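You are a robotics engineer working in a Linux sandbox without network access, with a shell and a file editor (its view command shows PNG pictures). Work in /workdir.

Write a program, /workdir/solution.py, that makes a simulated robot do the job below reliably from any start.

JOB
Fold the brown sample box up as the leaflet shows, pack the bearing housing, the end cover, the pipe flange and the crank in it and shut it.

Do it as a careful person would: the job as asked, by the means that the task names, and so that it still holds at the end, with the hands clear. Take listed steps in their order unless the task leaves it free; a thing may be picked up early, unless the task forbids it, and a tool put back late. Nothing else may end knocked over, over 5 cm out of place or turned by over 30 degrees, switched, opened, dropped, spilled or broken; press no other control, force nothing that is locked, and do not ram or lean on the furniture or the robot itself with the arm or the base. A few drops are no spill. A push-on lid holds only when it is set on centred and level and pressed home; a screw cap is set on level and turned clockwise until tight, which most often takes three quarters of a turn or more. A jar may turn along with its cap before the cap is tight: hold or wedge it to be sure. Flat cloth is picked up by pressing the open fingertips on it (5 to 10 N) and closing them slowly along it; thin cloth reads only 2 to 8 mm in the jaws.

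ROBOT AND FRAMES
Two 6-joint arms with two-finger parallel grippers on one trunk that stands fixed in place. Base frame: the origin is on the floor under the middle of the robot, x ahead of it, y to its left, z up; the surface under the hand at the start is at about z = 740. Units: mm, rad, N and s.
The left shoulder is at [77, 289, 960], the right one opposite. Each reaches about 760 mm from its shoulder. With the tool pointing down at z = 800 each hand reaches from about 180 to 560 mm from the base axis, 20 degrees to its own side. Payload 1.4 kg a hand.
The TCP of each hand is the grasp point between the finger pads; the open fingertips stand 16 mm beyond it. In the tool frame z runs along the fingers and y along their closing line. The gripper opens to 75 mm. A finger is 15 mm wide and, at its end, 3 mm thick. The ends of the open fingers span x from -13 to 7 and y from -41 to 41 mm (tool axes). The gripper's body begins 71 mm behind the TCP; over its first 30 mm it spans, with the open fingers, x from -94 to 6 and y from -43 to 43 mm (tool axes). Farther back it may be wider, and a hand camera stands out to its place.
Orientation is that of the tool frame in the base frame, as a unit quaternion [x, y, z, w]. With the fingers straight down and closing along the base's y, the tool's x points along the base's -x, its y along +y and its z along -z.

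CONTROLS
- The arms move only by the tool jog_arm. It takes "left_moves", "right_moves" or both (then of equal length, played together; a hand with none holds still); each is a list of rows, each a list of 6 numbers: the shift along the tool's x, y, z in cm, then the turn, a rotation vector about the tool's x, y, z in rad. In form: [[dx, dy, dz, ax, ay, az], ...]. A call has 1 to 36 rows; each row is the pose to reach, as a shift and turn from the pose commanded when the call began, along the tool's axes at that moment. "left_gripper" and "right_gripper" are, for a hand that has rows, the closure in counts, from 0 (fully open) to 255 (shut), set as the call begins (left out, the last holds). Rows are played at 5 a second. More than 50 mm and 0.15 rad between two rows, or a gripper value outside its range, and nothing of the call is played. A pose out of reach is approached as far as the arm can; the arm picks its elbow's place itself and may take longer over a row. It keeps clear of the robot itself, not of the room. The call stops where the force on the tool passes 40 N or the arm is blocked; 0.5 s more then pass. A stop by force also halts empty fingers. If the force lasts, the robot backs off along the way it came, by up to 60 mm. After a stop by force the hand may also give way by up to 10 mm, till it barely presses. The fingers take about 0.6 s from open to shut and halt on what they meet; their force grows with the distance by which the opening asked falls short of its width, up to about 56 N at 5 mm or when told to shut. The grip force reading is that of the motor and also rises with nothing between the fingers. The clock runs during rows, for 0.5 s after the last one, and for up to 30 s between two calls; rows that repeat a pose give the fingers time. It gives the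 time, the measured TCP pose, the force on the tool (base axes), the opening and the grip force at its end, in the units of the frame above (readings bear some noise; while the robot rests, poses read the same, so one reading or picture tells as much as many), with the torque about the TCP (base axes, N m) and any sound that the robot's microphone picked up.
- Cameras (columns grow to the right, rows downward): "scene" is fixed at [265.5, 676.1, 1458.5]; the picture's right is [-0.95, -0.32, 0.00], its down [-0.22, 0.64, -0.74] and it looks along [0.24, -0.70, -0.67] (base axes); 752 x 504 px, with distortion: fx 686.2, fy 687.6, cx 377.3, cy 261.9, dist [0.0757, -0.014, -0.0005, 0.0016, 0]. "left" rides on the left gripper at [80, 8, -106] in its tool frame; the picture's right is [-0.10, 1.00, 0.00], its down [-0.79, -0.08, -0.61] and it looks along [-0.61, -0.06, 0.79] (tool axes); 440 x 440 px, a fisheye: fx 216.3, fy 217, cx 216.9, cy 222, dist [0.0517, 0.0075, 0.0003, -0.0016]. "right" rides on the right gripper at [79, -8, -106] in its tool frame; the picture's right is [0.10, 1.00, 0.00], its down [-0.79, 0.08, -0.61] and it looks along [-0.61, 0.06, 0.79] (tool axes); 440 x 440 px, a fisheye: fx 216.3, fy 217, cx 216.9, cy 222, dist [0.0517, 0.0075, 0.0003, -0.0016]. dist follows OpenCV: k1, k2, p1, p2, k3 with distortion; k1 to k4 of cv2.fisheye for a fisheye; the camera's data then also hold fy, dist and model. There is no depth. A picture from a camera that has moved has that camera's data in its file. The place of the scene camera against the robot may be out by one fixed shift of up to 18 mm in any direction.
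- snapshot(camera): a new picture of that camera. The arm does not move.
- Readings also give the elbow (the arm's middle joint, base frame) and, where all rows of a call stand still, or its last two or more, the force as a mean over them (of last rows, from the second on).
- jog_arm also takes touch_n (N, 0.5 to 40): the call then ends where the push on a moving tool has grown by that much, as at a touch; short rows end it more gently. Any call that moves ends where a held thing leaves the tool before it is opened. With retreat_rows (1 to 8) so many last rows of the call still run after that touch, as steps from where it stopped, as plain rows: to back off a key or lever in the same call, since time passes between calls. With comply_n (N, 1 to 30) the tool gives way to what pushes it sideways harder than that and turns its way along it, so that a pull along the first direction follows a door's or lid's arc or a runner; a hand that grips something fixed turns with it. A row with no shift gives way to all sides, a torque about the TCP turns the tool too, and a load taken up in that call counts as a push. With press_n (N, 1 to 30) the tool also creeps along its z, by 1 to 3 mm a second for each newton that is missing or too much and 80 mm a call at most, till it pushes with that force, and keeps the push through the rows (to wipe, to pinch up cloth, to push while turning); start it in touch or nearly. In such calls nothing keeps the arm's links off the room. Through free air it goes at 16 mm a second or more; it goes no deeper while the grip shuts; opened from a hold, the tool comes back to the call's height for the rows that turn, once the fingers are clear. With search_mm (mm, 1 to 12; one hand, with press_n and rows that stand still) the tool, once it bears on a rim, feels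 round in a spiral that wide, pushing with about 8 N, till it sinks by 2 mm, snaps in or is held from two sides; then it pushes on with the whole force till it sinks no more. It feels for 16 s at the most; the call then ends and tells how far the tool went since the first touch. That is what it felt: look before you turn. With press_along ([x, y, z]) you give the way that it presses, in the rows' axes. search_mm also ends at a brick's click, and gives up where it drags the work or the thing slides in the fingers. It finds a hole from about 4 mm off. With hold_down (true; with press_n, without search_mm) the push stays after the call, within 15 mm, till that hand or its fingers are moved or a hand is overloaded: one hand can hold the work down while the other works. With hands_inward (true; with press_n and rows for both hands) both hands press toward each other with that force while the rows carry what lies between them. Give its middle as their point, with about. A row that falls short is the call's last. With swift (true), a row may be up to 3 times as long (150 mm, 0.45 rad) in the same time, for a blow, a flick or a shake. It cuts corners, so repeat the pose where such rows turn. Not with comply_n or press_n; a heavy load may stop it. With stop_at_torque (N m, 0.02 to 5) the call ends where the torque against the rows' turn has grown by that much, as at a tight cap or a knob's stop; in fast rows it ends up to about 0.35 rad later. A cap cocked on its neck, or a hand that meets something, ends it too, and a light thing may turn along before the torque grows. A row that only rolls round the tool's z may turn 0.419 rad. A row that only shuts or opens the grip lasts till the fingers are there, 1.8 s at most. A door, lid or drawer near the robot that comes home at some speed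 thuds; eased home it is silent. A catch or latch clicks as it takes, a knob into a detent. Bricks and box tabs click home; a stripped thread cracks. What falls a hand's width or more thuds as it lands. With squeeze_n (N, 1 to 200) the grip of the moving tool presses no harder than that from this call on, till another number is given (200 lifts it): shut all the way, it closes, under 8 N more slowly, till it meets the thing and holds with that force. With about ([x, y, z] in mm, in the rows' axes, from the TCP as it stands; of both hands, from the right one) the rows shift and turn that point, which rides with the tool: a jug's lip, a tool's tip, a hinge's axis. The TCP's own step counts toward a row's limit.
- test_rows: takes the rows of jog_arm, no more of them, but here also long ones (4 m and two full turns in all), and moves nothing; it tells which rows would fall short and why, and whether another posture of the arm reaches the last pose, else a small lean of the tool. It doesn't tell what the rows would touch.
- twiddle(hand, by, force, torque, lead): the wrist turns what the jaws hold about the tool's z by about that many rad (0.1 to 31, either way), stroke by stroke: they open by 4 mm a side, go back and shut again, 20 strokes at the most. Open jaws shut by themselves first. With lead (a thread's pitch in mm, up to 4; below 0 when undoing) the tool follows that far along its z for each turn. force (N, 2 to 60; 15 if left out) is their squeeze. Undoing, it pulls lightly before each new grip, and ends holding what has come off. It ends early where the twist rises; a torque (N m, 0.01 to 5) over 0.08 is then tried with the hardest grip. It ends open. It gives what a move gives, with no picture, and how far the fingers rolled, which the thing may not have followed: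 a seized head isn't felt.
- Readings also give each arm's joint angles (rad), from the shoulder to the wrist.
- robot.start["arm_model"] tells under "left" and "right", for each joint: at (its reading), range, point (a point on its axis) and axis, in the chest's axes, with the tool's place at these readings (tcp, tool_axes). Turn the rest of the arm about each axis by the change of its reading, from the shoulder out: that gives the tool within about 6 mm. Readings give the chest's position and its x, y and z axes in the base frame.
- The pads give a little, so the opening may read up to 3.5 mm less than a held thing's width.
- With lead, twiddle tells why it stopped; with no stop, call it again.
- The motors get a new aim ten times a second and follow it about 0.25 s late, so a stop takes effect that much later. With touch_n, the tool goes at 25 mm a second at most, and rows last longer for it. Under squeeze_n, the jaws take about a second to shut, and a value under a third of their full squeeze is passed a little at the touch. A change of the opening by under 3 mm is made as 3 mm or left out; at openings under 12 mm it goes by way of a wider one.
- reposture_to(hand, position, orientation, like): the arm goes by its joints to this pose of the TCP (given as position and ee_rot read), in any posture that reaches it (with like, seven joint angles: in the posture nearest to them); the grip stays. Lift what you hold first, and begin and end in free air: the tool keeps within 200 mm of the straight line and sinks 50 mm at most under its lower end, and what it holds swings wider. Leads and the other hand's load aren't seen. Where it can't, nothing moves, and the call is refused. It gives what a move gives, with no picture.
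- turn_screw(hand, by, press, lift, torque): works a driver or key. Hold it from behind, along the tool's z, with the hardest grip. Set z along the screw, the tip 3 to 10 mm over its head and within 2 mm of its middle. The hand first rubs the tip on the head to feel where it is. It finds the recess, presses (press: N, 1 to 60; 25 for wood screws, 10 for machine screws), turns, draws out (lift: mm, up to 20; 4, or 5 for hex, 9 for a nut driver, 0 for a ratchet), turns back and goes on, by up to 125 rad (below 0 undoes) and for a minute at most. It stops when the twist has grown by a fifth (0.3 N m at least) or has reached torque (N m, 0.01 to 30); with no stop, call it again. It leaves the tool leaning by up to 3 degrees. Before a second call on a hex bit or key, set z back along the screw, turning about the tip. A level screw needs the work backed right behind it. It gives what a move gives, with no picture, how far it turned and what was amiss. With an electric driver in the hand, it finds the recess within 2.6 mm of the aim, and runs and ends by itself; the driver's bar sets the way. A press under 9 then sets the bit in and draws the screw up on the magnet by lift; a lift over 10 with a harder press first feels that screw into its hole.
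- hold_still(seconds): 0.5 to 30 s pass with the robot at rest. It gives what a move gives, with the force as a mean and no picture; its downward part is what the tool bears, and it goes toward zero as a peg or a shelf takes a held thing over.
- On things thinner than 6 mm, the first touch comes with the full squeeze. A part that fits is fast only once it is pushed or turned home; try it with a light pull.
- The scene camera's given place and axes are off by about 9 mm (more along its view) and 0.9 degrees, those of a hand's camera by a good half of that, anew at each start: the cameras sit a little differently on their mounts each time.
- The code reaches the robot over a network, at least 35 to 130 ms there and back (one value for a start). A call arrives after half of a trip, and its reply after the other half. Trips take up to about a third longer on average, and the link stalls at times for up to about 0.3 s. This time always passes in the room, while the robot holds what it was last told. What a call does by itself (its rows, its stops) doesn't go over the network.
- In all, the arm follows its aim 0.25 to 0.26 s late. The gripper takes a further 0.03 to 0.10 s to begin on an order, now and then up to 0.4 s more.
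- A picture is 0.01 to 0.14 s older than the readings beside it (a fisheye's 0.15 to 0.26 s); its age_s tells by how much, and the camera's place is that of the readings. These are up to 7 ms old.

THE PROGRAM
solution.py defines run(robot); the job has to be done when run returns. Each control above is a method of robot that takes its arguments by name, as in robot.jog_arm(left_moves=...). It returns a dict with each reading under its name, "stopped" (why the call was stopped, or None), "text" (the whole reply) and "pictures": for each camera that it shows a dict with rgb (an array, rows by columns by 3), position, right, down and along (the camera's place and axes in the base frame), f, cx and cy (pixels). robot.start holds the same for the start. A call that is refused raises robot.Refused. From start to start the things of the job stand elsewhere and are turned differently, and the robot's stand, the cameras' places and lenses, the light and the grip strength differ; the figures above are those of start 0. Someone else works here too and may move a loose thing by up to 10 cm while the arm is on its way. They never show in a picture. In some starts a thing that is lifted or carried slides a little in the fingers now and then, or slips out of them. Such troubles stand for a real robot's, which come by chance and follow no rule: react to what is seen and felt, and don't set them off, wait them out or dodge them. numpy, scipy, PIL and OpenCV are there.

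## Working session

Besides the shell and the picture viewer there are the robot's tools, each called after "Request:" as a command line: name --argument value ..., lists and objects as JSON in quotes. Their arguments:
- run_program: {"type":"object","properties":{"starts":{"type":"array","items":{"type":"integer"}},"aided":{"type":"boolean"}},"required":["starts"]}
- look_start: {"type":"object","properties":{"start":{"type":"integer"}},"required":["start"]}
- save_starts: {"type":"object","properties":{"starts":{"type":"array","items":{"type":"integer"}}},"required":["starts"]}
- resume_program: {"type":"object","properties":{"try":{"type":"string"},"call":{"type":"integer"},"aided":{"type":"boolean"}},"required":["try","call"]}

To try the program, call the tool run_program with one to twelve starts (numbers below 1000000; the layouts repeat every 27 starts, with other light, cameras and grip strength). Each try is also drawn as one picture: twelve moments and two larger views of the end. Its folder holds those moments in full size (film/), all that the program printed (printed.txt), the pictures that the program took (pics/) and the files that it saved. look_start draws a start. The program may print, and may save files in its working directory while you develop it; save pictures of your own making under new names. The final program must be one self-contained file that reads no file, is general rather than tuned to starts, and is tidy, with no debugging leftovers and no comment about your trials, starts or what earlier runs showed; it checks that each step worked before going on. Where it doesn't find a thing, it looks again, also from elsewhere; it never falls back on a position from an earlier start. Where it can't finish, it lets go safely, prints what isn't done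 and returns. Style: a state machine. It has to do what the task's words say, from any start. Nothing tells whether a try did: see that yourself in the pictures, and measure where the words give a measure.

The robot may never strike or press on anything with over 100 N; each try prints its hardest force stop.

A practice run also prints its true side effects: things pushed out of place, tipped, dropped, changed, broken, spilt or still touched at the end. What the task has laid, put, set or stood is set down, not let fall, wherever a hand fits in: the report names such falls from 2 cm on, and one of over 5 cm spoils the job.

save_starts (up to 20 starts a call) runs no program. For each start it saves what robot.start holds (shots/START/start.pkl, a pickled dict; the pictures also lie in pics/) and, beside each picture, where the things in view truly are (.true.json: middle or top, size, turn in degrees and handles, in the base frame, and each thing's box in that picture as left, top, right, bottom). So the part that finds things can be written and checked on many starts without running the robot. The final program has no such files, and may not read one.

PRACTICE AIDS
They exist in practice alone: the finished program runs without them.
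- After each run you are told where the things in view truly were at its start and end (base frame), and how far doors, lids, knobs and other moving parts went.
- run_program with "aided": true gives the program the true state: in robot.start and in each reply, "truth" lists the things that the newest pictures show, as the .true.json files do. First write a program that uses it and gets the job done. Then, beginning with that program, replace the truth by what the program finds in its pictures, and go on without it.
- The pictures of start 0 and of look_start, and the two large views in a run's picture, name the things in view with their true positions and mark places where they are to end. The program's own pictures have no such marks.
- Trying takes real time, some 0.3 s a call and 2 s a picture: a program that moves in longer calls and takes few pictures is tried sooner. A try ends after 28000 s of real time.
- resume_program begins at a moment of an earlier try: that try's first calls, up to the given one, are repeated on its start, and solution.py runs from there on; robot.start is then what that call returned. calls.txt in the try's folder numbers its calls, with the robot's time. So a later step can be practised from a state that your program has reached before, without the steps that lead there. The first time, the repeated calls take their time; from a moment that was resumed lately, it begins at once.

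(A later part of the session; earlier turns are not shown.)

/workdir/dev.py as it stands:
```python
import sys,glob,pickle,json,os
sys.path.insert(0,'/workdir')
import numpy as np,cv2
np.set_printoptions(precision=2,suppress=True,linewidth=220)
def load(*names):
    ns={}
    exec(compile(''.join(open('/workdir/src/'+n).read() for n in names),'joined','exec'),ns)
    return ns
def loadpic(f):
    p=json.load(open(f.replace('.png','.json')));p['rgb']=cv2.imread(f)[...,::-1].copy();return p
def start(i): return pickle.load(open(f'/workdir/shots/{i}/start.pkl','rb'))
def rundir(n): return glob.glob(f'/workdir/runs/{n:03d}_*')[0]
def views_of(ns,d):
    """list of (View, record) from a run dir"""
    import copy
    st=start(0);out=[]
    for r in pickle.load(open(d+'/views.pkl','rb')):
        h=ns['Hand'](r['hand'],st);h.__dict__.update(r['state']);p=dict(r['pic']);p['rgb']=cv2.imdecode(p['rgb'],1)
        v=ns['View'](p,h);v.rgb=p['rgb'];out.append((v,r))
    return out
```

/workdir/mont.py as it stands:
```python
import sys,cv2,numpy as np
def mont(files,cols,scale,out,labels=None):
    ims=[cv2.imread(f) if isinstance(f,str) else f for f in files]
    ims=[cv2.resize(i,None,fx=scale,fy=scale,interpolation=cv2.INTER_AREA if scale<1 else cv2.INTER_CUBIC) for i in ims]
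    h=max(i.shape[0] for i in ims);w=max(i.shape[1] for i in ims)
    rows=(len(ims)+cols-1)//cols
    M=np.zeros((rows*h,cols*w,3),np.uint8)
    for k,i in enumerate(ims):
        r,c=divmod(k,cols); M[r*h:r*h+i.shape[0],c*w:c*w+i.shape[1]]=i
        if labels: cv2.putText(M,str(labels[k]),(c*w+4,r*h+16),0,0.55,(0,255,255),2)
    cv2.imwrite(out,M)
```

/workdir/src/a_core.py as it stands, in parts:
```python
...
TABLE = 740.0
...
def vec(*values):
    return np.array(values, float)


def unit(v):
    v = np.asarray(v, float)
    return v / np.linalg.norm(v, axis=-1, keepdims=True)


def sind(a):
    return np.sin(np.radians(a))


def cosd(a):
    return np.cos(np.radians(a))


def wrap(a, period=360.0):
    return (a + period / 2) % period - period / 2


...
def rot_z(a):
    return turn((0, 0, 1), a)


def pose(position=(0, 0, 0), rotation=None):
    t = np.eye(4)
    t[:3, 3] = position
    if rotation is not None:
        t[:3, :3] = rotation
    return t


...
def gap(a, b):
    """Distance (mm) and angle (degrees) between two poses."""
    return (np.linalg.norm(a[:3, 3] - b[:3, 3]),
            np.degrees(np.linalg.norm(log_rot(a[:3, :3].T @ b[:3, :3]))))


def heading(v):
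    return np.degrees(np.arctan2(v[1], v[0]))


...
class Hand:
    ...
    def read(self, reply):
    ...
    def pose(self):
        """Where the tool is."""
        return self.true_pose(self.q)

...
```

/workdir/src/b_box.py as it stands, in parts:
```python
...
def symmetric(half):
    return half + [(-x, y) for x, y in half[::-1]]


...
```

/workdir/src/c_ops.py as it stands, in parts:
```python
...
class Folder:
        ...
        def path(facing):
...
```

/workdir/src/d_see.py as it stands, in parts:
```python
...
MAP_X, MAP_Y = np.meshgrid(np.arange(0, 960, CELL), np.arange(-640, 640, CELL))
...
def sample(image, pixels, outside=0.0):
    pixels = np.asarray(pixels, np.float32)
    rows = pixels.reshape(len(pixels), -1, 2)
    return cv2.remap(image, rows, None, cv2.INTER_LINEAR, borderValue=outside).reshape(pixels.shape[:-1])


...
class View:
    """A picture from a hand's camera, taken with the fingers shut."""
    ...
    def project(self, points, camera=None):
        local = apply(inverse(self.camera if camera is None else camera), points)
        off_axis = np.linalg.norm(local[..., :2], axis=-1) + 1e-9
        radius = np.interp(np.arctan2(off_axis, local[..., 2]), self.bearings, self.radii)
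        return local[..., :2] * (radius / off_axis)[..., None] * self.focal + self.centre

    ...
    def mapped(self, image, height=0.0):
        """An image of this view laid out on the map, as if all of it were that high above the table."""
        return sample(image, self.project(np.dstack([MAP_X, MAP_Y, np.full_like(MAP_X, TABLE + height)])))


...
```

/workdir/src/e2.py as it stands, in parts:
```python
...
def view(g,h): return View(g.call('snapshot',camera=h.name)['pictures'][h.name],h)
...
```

View /workdir/v/m.png

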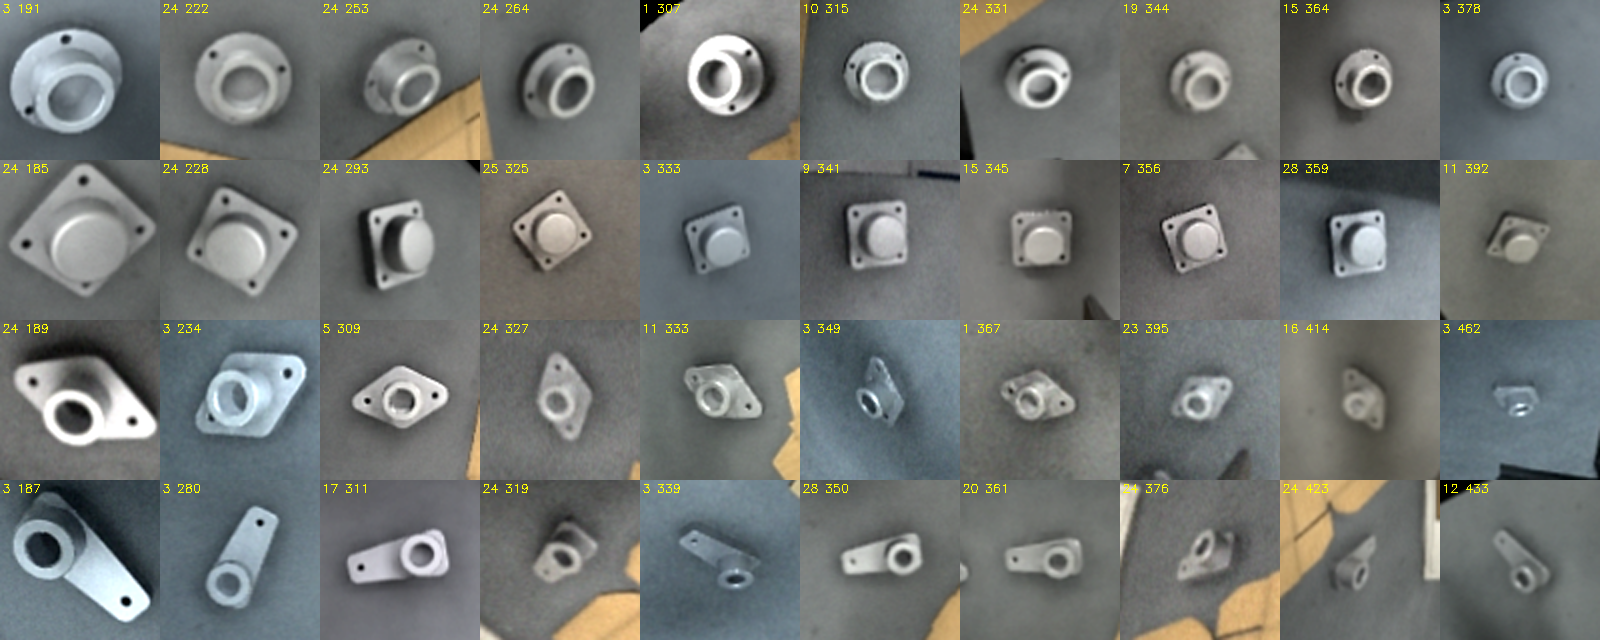

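```bash
cd /workdir && cat > src/f_parts.py <<'E'


# ---------------------------------------------------------------- seeing the parts

PLATE, BOSS = 5.0, 23.0                             # heights of a part's plate and of its boss
GRAIN, PATCH = 1.25, 34                             # a likeness's cell, and half its side in cells


def circle(radius, centre=(0, 0), count=20):
    angles = np.linspace(0, 360, count, endpoint=False)
    return np.c_[cosd(angles), sind(angles)] * radius + centre


class Part:
    """A plate with bolt holes and a round boss; period is the turn after which it looks the same."""

    def __init__(self, name, outline, holes, boss, diameter, bore, period):
        self.name, self.outline, self.holes = name, np.array(outline, float), np.array(holes, float)
        self.boss, self.diameter, self.bore, self.period = vec(boss, 0, 0), diameter, bore, period

    def likeness(self, yaw, slant):
        """Its shading on the plane of its plate, where each mm of height shows shifted by slant."""
        image, r = np.zeros((4 * PATCH + 2, 4 * PATCH + 2), np.float32), rot_z(yaw)[:2, :2]

        def paint(points, heights, shade):
            points = np.vstack([points @ r.T + slant * (z - PLATE) for z in heights])
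            cv2.fillConvexPoly(image, cv2.convexHull(np.int32((points / GRAIN + PATCH + 0.25) * 16)), shade, shift=3)

        paint(self.outline, (0, PLATE), -0.1)
        paint(self.outline, (PLATE,), 0.75)
        for hole in self.holes:
            paint(circle(2.2, hole), (PLATE,), -0.3)
        paint(circle(self.diameter / 2, self.boss[:2]), (PLATE, BOSS), 0.3)
        paint(circle(self.diameter / 2 - 0.3, self.boss[:2]), (BOSS,), 1.0)
        if self.bore:
            paint(circle(self.bore / 2, self.boss[:2]), (BOSS,), 0.15)
        return detail(cv2.resize(image, None, fx=0.5, fy=0.5, interpolation=cv2.INTER_AREA), 0.9)


PARTS = (
    Part("bearing housing", circle(24), circle(20, count=3), 0, 31, 21, 120),
    Part("end cover", symmetric([(20, -22.5), (22.5, -20), (22.5, 20), (20, 22.5)]),
         symmetric([(17, -17), (17, 17)]), 0, 31, 0, 90),
    Part("pipe flange", symmetric([(3, -21.5), (32.5, -4), (32.5, 4), (3, 21.5)]),
         symmetric([(22.5, 0)]), 0, 24.5, 15, 180),
    Part("crank", [(-31.5, -11), (-27, -15), (31.5, -9), (31.5, 9), (-27, 15), (-31.5, 11)],
         [(23, 0)], -15, 24.5, 14, 360),
)


def detail(image, blur):
    return cv2.GaussianBlur(image, (0, 0), blur) - cv2.GaussianBlur(image, (0, 0), 8)


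def bare_light(view):
    """The picture's brightness, with the card and the gripper painted over in the tone around them."""
    bare = view.valid * (cv2.dilate(view.card, np.ones((3, 3))) < 0.5)
    around = cv2.GaussianBlur(view.light * bare, (0, 0), 12) / (cv2.GaussianBlur(bare, (0, 0), 12) + 1e-6)
    return np.where(bare > 0, view.light, around), bare


def spot_parts(view, most=14):
    """What stands out from the table like a part: (how alike, part, place) for each part at each such spot."""
    light, bare = bare_light(view)
    flat, eye = view.mapped(light, 2 * PLATE), view.camera[:3, 3]
    surround = cv2.medianBlur(np.uint8(np.clip((flat - 3) * 90, 0, 255)), 25) / 90 + 3
    blobs = cv2.GaussianBlur(np.float32(flat - surround), (0, 0), 2.2)
    sought = ((view.mapped(cv2.erode(bare, np.ones((7, 7))), 2 * PLATE) > 0.99) & (MAP_X > 160) & (blobs > 0.03)
              & (np.hypot(MAP_X - eye[0], MAP_Y - eye[1]) < 1.5 * (eye[2] - TABLE)))
    peaks = np.argwhere(sought & (blobs == ndimage.maximum_filter(blobs, 11)))
    steps = np.arange(-PATCH - 18, PATCH + 19) * GRAIN
    found = []
    for row, column in sorted(peaks, key=lambda peak: -blobs[tuple(peak)])[:most]:
        spot = vec(MAP_X[row, column], MAP_Y[row, column], TABLE + PLATE)
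        grid = spot + np.dstack([*np.meshgrid(steps, steps), np.zeros((len(steps),) * 2)])
        patch = detail(sample(light, view.project(grid)), 0.5)
        slant = (spot - eye)[:2] / (eye[2] - TABLE - BOSS)
        for part in PARTS:
            matches = []
            for yaw in range(0, part.period, 10):
                _, alike, _, cell = cv2.minMaxLoc(cv2.matchTemplate(patch, part.likeness(yaw, slant),
                                                                    cv2.TM_CCOEFF_NORMED))
                matches.append((alike, yaw, grid[cell[1] + PATCH, cell[0] + PATCH, :2]))
            alike, yaw, centre = max(matches, key=lambda match: match[0])
            found.append((alike, part, pose((*centre, TABLE), rot_z(yaw))))
    return found


def identify(found, least=0.6):
    """The places of the parts, the most alike first: each part once, and no two at one spot."""
    places = {}
    for alike, part, place in sorted(found, key=lambda entry: -entry[0]):
        if alike > least and part not in places and all(gap(place, other)[0] > 35 for other in places.values()):
            places[part] = place
    return places
E
cat > t_parts.py <<'E'
from dev import *
import time
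ns=load('a_core.py','b_box.py','d_see.py','f_parts.py');globals().update({k:v for k,v in ns.items() if not k.startswith('__')})
D=pickle.load(open('v/pviews.pkl','rb'));R={p.name:[] for p in PARTS};false=[];t0=time.time()
for i,d,T in D:
    v=View.__new__(View);v.__dict__.update(d);F=spot_parts(v);eye=v.camera[:3,3]
    cs=[np.array(T[p.name]['centre'][:2]) for p in PARTS if p.name in T]
    if len(cs)==4: false+=[(a,i,pl[:2,3].round()) for a,p,pl in F if min(np.linalg.norm(pl[:2,3]-c) for c in cs)>40]
    for p in PARTS:
        if p.name not in T: continue
        c=np.array(T[p.name]['centre']);ob=np.linalg.norm(c[:2]-eye[:2])/(eye[2]-740)
        if ob>1.45 or sample(v.valid,v.project(np.c_[circle(30,c[:2]),[750]*20])).min()<0.9: continue
        near=[(a,q,pl) for a,q,pl in F if np.linalg.norm(pl[:2,3]-c[:2])<25]
        own=max([e for e in near if e[1] is p],default=None,key=lambda e:e[0]);oth=max([e[0] for e in near if e[1] is not p],default=0)
        if own is None: R[p.name].append((0,oth,0,0,0,ob,i));continue
        e=rot_z(-T[p.name]['yaw'])[:2,:2]@(own[2][:2,3]-c[:2])
        R[p.name].append((own[0],oth,*e,wrap(heading(own[2][:,0])-T[p.name]['yaw'],p.period),ob,i))
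print((time.time()-t0)/len(D))
for n,r in R.items():
    r=np.array(r);print(n,len(r),'score pct',np.percentile(r[:,0],[0,10,50,90]),'margin',np.percentile(r[:,0]-r[:,1],[0,10,50]),'err med',np.median(r[:,2:5],0),'mad',np.median(abs(r[:,2:5]-np.median(r[:,2:5],0)),0))
    print(r[(r[:,0]<0.6)|(r[:,0]<r[:,1]+0.02)])
print(sorted(false,key=lambda e:-e[0])[:8])
E
python3 t_parts.py
```

```text
1.9580010439220228
bearing housing 40 score pct [0.   0.45 0.72 0.79] margin [-0.4   0.18  0.26] err med [-1.39  0.04 27.  ] mad [1.39 1.54 4.  ]
[[  0.57   0.37  -5.5   -0.24  32.     1.2    1.  ]
 [  0.55   0.34  -3.83  -6.58  33.     1.37  11.  ]
 [  0.     0.33   0.     0.     0.     0.1   11.  ]
 [  0.     0.4    0.     0.     0.     0.6   11.  ]
 [  0.53   0.35  -4.26   0.02  20.     1.11  24.  ]
 [  0.47   0.    -1.17   1.56  17.     1.3    3.  ]
 [  0.25   0.32 -12.32 -20.13  -3.     1.36   3.  ]
 [  0.2    0.     0.16   3.    17.     1.38   3.  ]
 [  0.49   0.     0.71  -0.34  33.     1.21  10.  ]]
end cover 27 score pct [0.32 0.57 0.7  0.8 ] margin [0.05 0.12 0.23] err med [-1.    0.01 -2.  ] mad [2.99 1.68 1.  ]
[[ 0.32  0.27  1.91 11.62  7.    1.26  1.  ]
 [ 0.56  0.42 -4.46 -1.71 -3.    0.9  11.  ]
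 [ 0.59  0.41 -3.01 -1.25 -3.    0.74 11.  ]
 [ 0.57  0.44 -4.29 -5.28 -2.    1.13 24.  ]
 [ 0.51  0.42 -7.07 -4.15 -2.    1.4  24.  ]]
pipe flange 24 score pct [0.   0.58 0.71 0.85] margin [-0.19  0.04  0.22] err med [ 0.17 -0.25  1.  ] mad [0.88 1.41 1.  ]
[[ 0.59  0.52  0.9  -0.67  0.    1.16 24.  ]
 [ 0.    0.19  0.    0.    0.    1.35 24.  ]
 [ 0.31  0.35 -0.44  4.01  6.    1.24  0.  ]
 [ 0.58  0.43 -5.99 -0.65  1.    0.64  1.  ]
 [ 0.57  0.55  1.8   2.02  2.    0.72  2.  ]
 [ 0.6   0.45  0.85 -0.91  0.    0.91 24.  ]]
crank 28 score pct [0.   0.54 0.78 0.85] margin [-0.29  0.22  0.42] err med [-0.09 -0.57  1.  ] mad [1.1  0.64 3.5 ]
[[ 0.46  0.38  1.9   2.82 10.    1.33 11.  ]
 [ 0.59  0.35 -1.13 -2.29 -5.    1.21 24.  ]
 [ 0.48  0.31 -3.77 -0.54 -5.    1.11 24.  ]
 [ 0.    0.29  0.    0.    0.    1.25  2.  ]
 [ 0.57  0.31  0.14  4.14  3.    0.99 12.  ]]
[(0.5308042168617249, 23, array([205., 108.])), (0.5235344171524048, 3, array([ 753., -174.])), (0.512649655342102, 19, array([ 259., -122.])), (0.5121992826461792, 28, array([ 206., -292.])), (0.5113303065299988, 28, array([ 206., -163.])), (0.4994736909866333, 24, array([ 802., -170.])), (0.49698778986930847, 1, array([694., 116.])), (0.496253103017807, 1, array([ 632., -281.]))]
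```

```bash
cd /workdir && cat > t_parts2.py <<'E'
from dev import *
from mont import mont
ns=load('a_core.py','b_box.py','d_see.py','f_parts.py');globals().update({k:v for k,v in ns.items() if not k.startswith('__')})
D=pickle.load(open('v/pviews.pkl','rb'));S={p.name:[] for p in PARTS}
steps=np.arange(-PATCH-8,PATCH+9)*GRAIN
for i,d,T in D:
    v=View.__new__(View);v.__dict__.update(d);eye=v.camera[:3,3];light,bare=bare_light(v)
    for p in PARTS:
        if p.name not in T: continue
        c=np.array(T[p.name]['centre']);ob=np.linalg.norm(c[:2]-eye[:2])/(eye[2]-740)
        if ob>1.15 or sample(v.valid,v.project(np.c_[circle(36,c[:2]),[750]*20])).min()<0.9: continue
        spot=vec(*c[:2],745);grid=spot+np.dstack([*np.meshgrid(steps,steps),np.zeros((len(steps),)*2)])
        S[p.name].append((sample(light,v.project(grid)),(spot-eye)[:2]/(eye[2]-763),T[p.name]['yaw']+30*(p.period==120),i))
def like(p,yaw,slant,x):
    pl,bo,dia,bore,sc,s_edge,s_plate,s_side,s_bore,halo,blur,hp=x
    image,r=np.zeros((4*PATCH+2,)*2,np.float32),rot_z(yaw)[:2,:2]
    def paint(points,heights,shade):
        points=np.vstack([points@r.T+slant*(z-PLATE) for z in heights]);cv2.fillConvexPoly(image,cv2.convexHull(np.int32((points/GRAIN+PATCH+0.25)*16)),shade,shift=3)
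    paint(p.outline*sc,(0,pl),s_edge);paint(p.outline*sc,(pl,),s_plate)
    for h in p.holes: paint(circle(2.2,h),(pl,),halo)
    paint(circle(dia/2,p.boss[:2]),(pl,bo),s_side);paint(circle(dia/2-.3,p.boss[:2]),(bo,),1.0)
    if p.bore: paint(circle(bore/2,p.boss[:2]),(bo,),s_bore)
    im=cv2.resize(image,None,fx=.5,fy=.5,interpolation=cv2.INTER_AREA);return cv2.GaussianBlur(im,(0,0),blur)-cv2.GaussianBlur(im,(0,0),hp)
ims=[]
for p in PARTS:
    def ev(x,pr=False):
        o=[]
        for im,sl,yaw,i in S[p.name]:
            _,a,_,c=cv2.minMaxLoc(cv2.matchTemplate(detail(im,.5),like(p,yaw,sl,x),cv2.TM_CCOEFF_NORMED));e=(np.array(c)-8)*GRAIN;o.append((a,e@unit(sl),np.linalg.norm(sl),*e,i))
        return np.array(o) if pr else np.mean([k[0] for k in o])
    x=np.array([5,23,p.diameter,p.bore,1,-.1,.75,.3,.15,-.3,.9,8]);st=np.array([1,1,1,1,.03,.15,.1,.1,.15,.3,.15,0]);b=ev(x);b0=b
    for it in range(5):
        for k in range(11):
            for s in (1,-1):
                y=x.copy();y[k]+=s*st[k];e=ev(y)
                if e>b+3e-4: x,b=y,e;break
    o=ev(x,True);print(p.name,len(o),round(b0,3),round(b,3),x,'radial slope',np.polyfit(o[:,2],o[:,1],1),'err',o[:,3:5].std(0))
    for im,sl,yaw,i in S[p.name][:5]: ims+=[cv2.cvtColor(np.uint8(np.clip(128+a/np.abs(a).max()*127,0,255)),cv2.COLOR_GRAY2BGR) for a in (detail(im,.5)[8:-8,8:-8],like(p,yaw,sl,x))]
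mont(ims,10,2,'v/m.png')
E
python3 t_parts2.py
```

```text
bearing housing 31 0.697 0.817 [ 8.   23.   35.   22.    1.   -0.55  0.65  0.4   0.15  0.    1.35  8.  ] radial slope [ 2.05 -1.23] err [2.61 1.92]
end cover 23 0.733 0.86 [ 8.   20.   32.    0.    1.03 -0.7   0.65 -0.    0.15  0.    1.2   8.  ] radial slope [ 2.3  -0.99] err [2.63 1.84]
pipe flange 21 0.727 0.859 [ 7.   22.   28.5  16.    1.   -0.4   0.65  0.7   0.3   0.    1.35  8.  ] radial slope [-1.61  0.16] err [1.69 1.83]
crank 24 0.775 0.878 [ 8.   22.   27.5  14.    1.   -0.25  0.75  0.5   0.    0.    1.2   8.  ] radial slope [ 0.09 -0.96] err [1.59 1.6 ]
```

View /workdir/v/m.png

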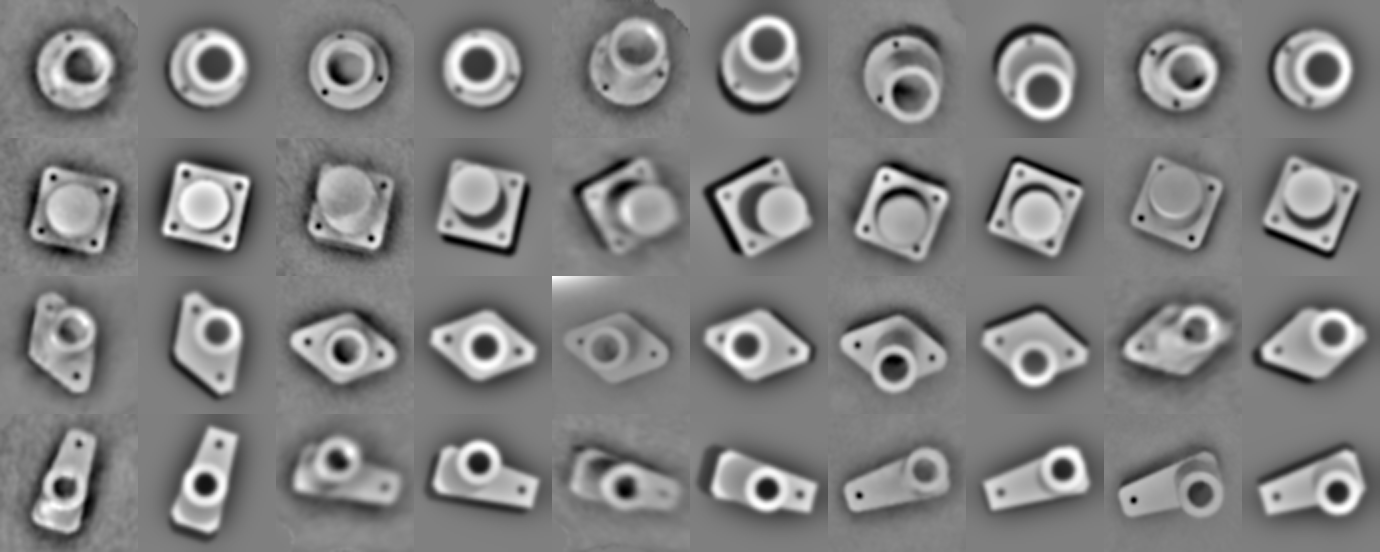

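```bash
cd /workdir && python3 - <<'E'
s=open('src/f_parts.py').read()
s=s.replace("PLATE, BOSS = 5.0, 23.0 ","PLATE, BOSS = 7.5, 22.0 ").replace("(0, PLATE), -0.1)","(0, PLATE), -0.45)").replace("(PLATE,), 0.75)","(PLATE,), 0.68)").replace("(PLATE,), -0.3)","(PLATE,), -0.1)").replace("(PLATE, BOSS), 0.3)","(PLATE, BOSS), 0.35)").replace("INTER_AREA), 0.9)","INTER_AREA), 1.25)")
s=s.replace("self.diameter / 2 - 0.3","self.diameter / 2")
s=s.replace("0, 31, 21, 120","0, 34, 22, 120").replace("0, 31, 0, 90","0, 32, 0, 90").replace("0, 24.5, 15, 180","0, 28, 16, 180").replace("-15, 24.5, 14, 360","-15, 27, 14, 360")
s=s.replace("2 * PLATE","PLATE").replace("range(0, part.period, 10)","range(0, part.period, 15)").replace("np.ones((7, 7))","np.ones((3, 3))")
open('src/f_parts.py','w').write(s)
E
python3 t_parts.py; python3 - <<'E'
import sys;sys.path.insert(0,'/workdir')
from dev import *
from mont import mont
D=pickle.load(open('/workdir/v/pviews.pkl','rb'))
mont([d['rgb'][...,::-1].copy() for i,d,T in D if i==11][:4],4,0.9,'/workdir/v/m.png')
E
```

```text
1.2643213046224493
bearing housing 40 score pct [0.   0.42 0.84 0.87] margin [-0.33  0.19  0.3 ] err med [-1.23  0.59 27.  ] mad [1.22 1.7  1.5 ]
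[[ 0.    0.33  0.    0.    0.    0.1  11.  ]
 [ 0.    0.25  0.    0.    0.    0.6  11.  ]
 [ 0.25  0.28 -0.03  4.26 27.    1.36  3.  ]
 [ 0.28  0.    1.16  2.94 12.    1.38  3.  ]
 [ 0.44  0.23  3.44 -0.67 23.    1.21 10.  ]]
end cover 27 score pct [0.   0.7  0.77 0.83] margin [0.   0.18 0.28] err med [ 0.  -0.1 -3. ] mad [2.23 0.85 4.  ]
[[ 0.33  0.28 -8.81  4.09  2.    1.26  1.  ]
 [ 0.    0.    0.    0.    0.    1.4  24.  ]]
pipe flange 24 score pct [0.   0.62 0.8  0.86] margin [-0.27  0.19  0.27] err med [-0.11  0.5   5.  ] mad [0.99 1.9  2.5 ]
[[ 0.    0.27  0.    0.    0.    1.35 24.  ]
 [ 0.59  0.36 -0.03 -3.04  5.    0.42 24.  ]
 [ 0.37  0.34 -0.86  2.46  6.    1.24  0.  ]]
crank 28 score pct [0.27 0.75 0.83 0.89] margin [-0.05  0.32  0.4 ] err med [-0.48 -0.57  0.  ] mad [1.24 0.86 2.5 ]
[[  0.27   0.31  14.37 -17.61 -29.     1.25   2.  ]]
[(0.5674337148666382, 1, array([664.,  49.])), (0.5551933646202087, 3, array([730., 120.])), (0.5410534739494324, 1, array([694., 116.])), (0.5367754697799683, 1, array([662.,  50.])), (0.5305030345916748, 24, array([706., 163.])), (0.5305013060569763, 24, array([731.,  50.])), (0.5241968631744385, 24, array([719., 110.])), (0.5206711888313293, 3, array([ 748., -172.]))]
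```

View /workdir/v/m.png

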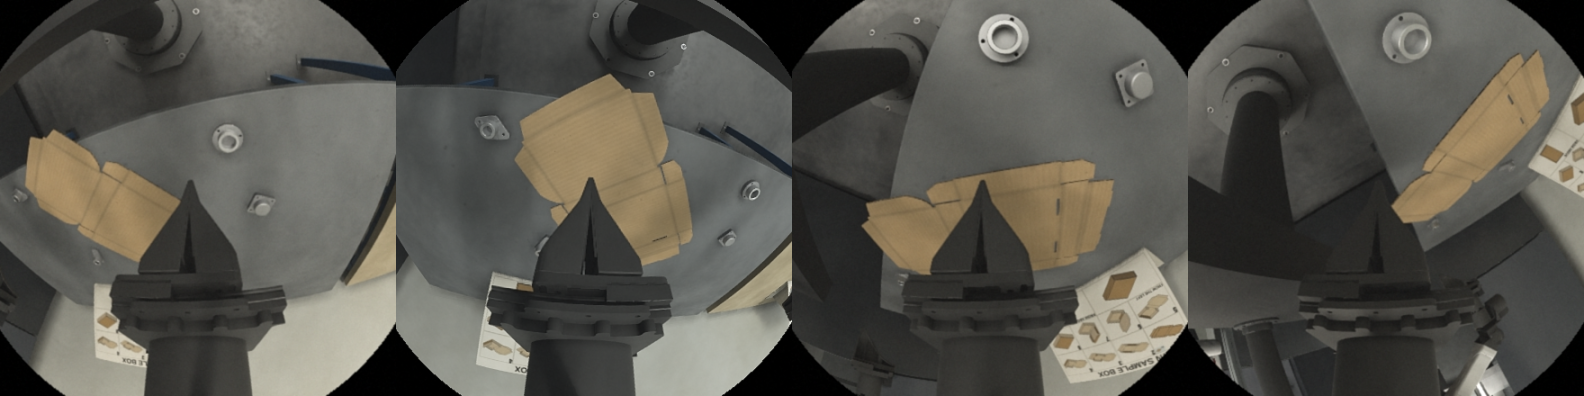

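```bash
cd /workdir && python3 - <<'E'
from dev import *
from mont import mont
ns=load('a_core.py','b_box.py','d_see.py','f_parts.py');globals().update({k:v for k,v in ns.items() if not k.startswith('__')})
D=pickle.load(open('v/pviews.pkl','rb'));ims=[]
for i,d,T in [e for e in D if e[0]==11][2:4]:
    v=View.__new__(View);v.__dict__.update(d)
    light,bare=bare_light(v);flat=v.mapped(light,PLATE)
    surround = cv2.medianBlur(np.uint8(np.clip((flat - 3) * 90, 0, 255)), 25) / 90 + 3
    blobs = cv2.GaussianBlur(np.float32(flat - surround), (0, 0), 2.2)
    for a in (v.card*255,128+blobs*400): ims.append(cv2.cvtColor(np.uint8(np.clip(a,0,255)),cv2.COLOR_GRAY2BGR))
    print([(round(a,2),p.name[:3],pl[:2,3].round()) for a,p,pl in spot_parts(v) if p is PARTS[0]])
mont(ims,4,0.8,'v/m.png')
E
```

```text
[(0.22, 'bea', array([334., 207.])), (0.49, 'bea', array([514., 250.])), (0.27, 'bea', array([276.,  88.])), (0.18, 'bea', array([187., -33.])), (0.21, 'bea', array([250., -32.])), (0.26, 'bea', array([324.,   2.])), (0.14, 'bea', array([232.,  -6.])), (0.1, 'bea', array([406., 170.])), (0.2, 'bea', array([503., 133.])), (0.22, 'bea', array([632., 118.])), (0.22, 'bea', array([437., 274.]))]
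[(0.24, 'bea', array([177.,  83.])), (0.15, 'bea', array([339., 226.])), (0.2, 'bea', array([317., 236.])), (0.26, 'bea', array([236., 166.])), (0.14, 'bea', array([421., 205.])), (0.14, 'bea', array([319.,  34.]))]
```

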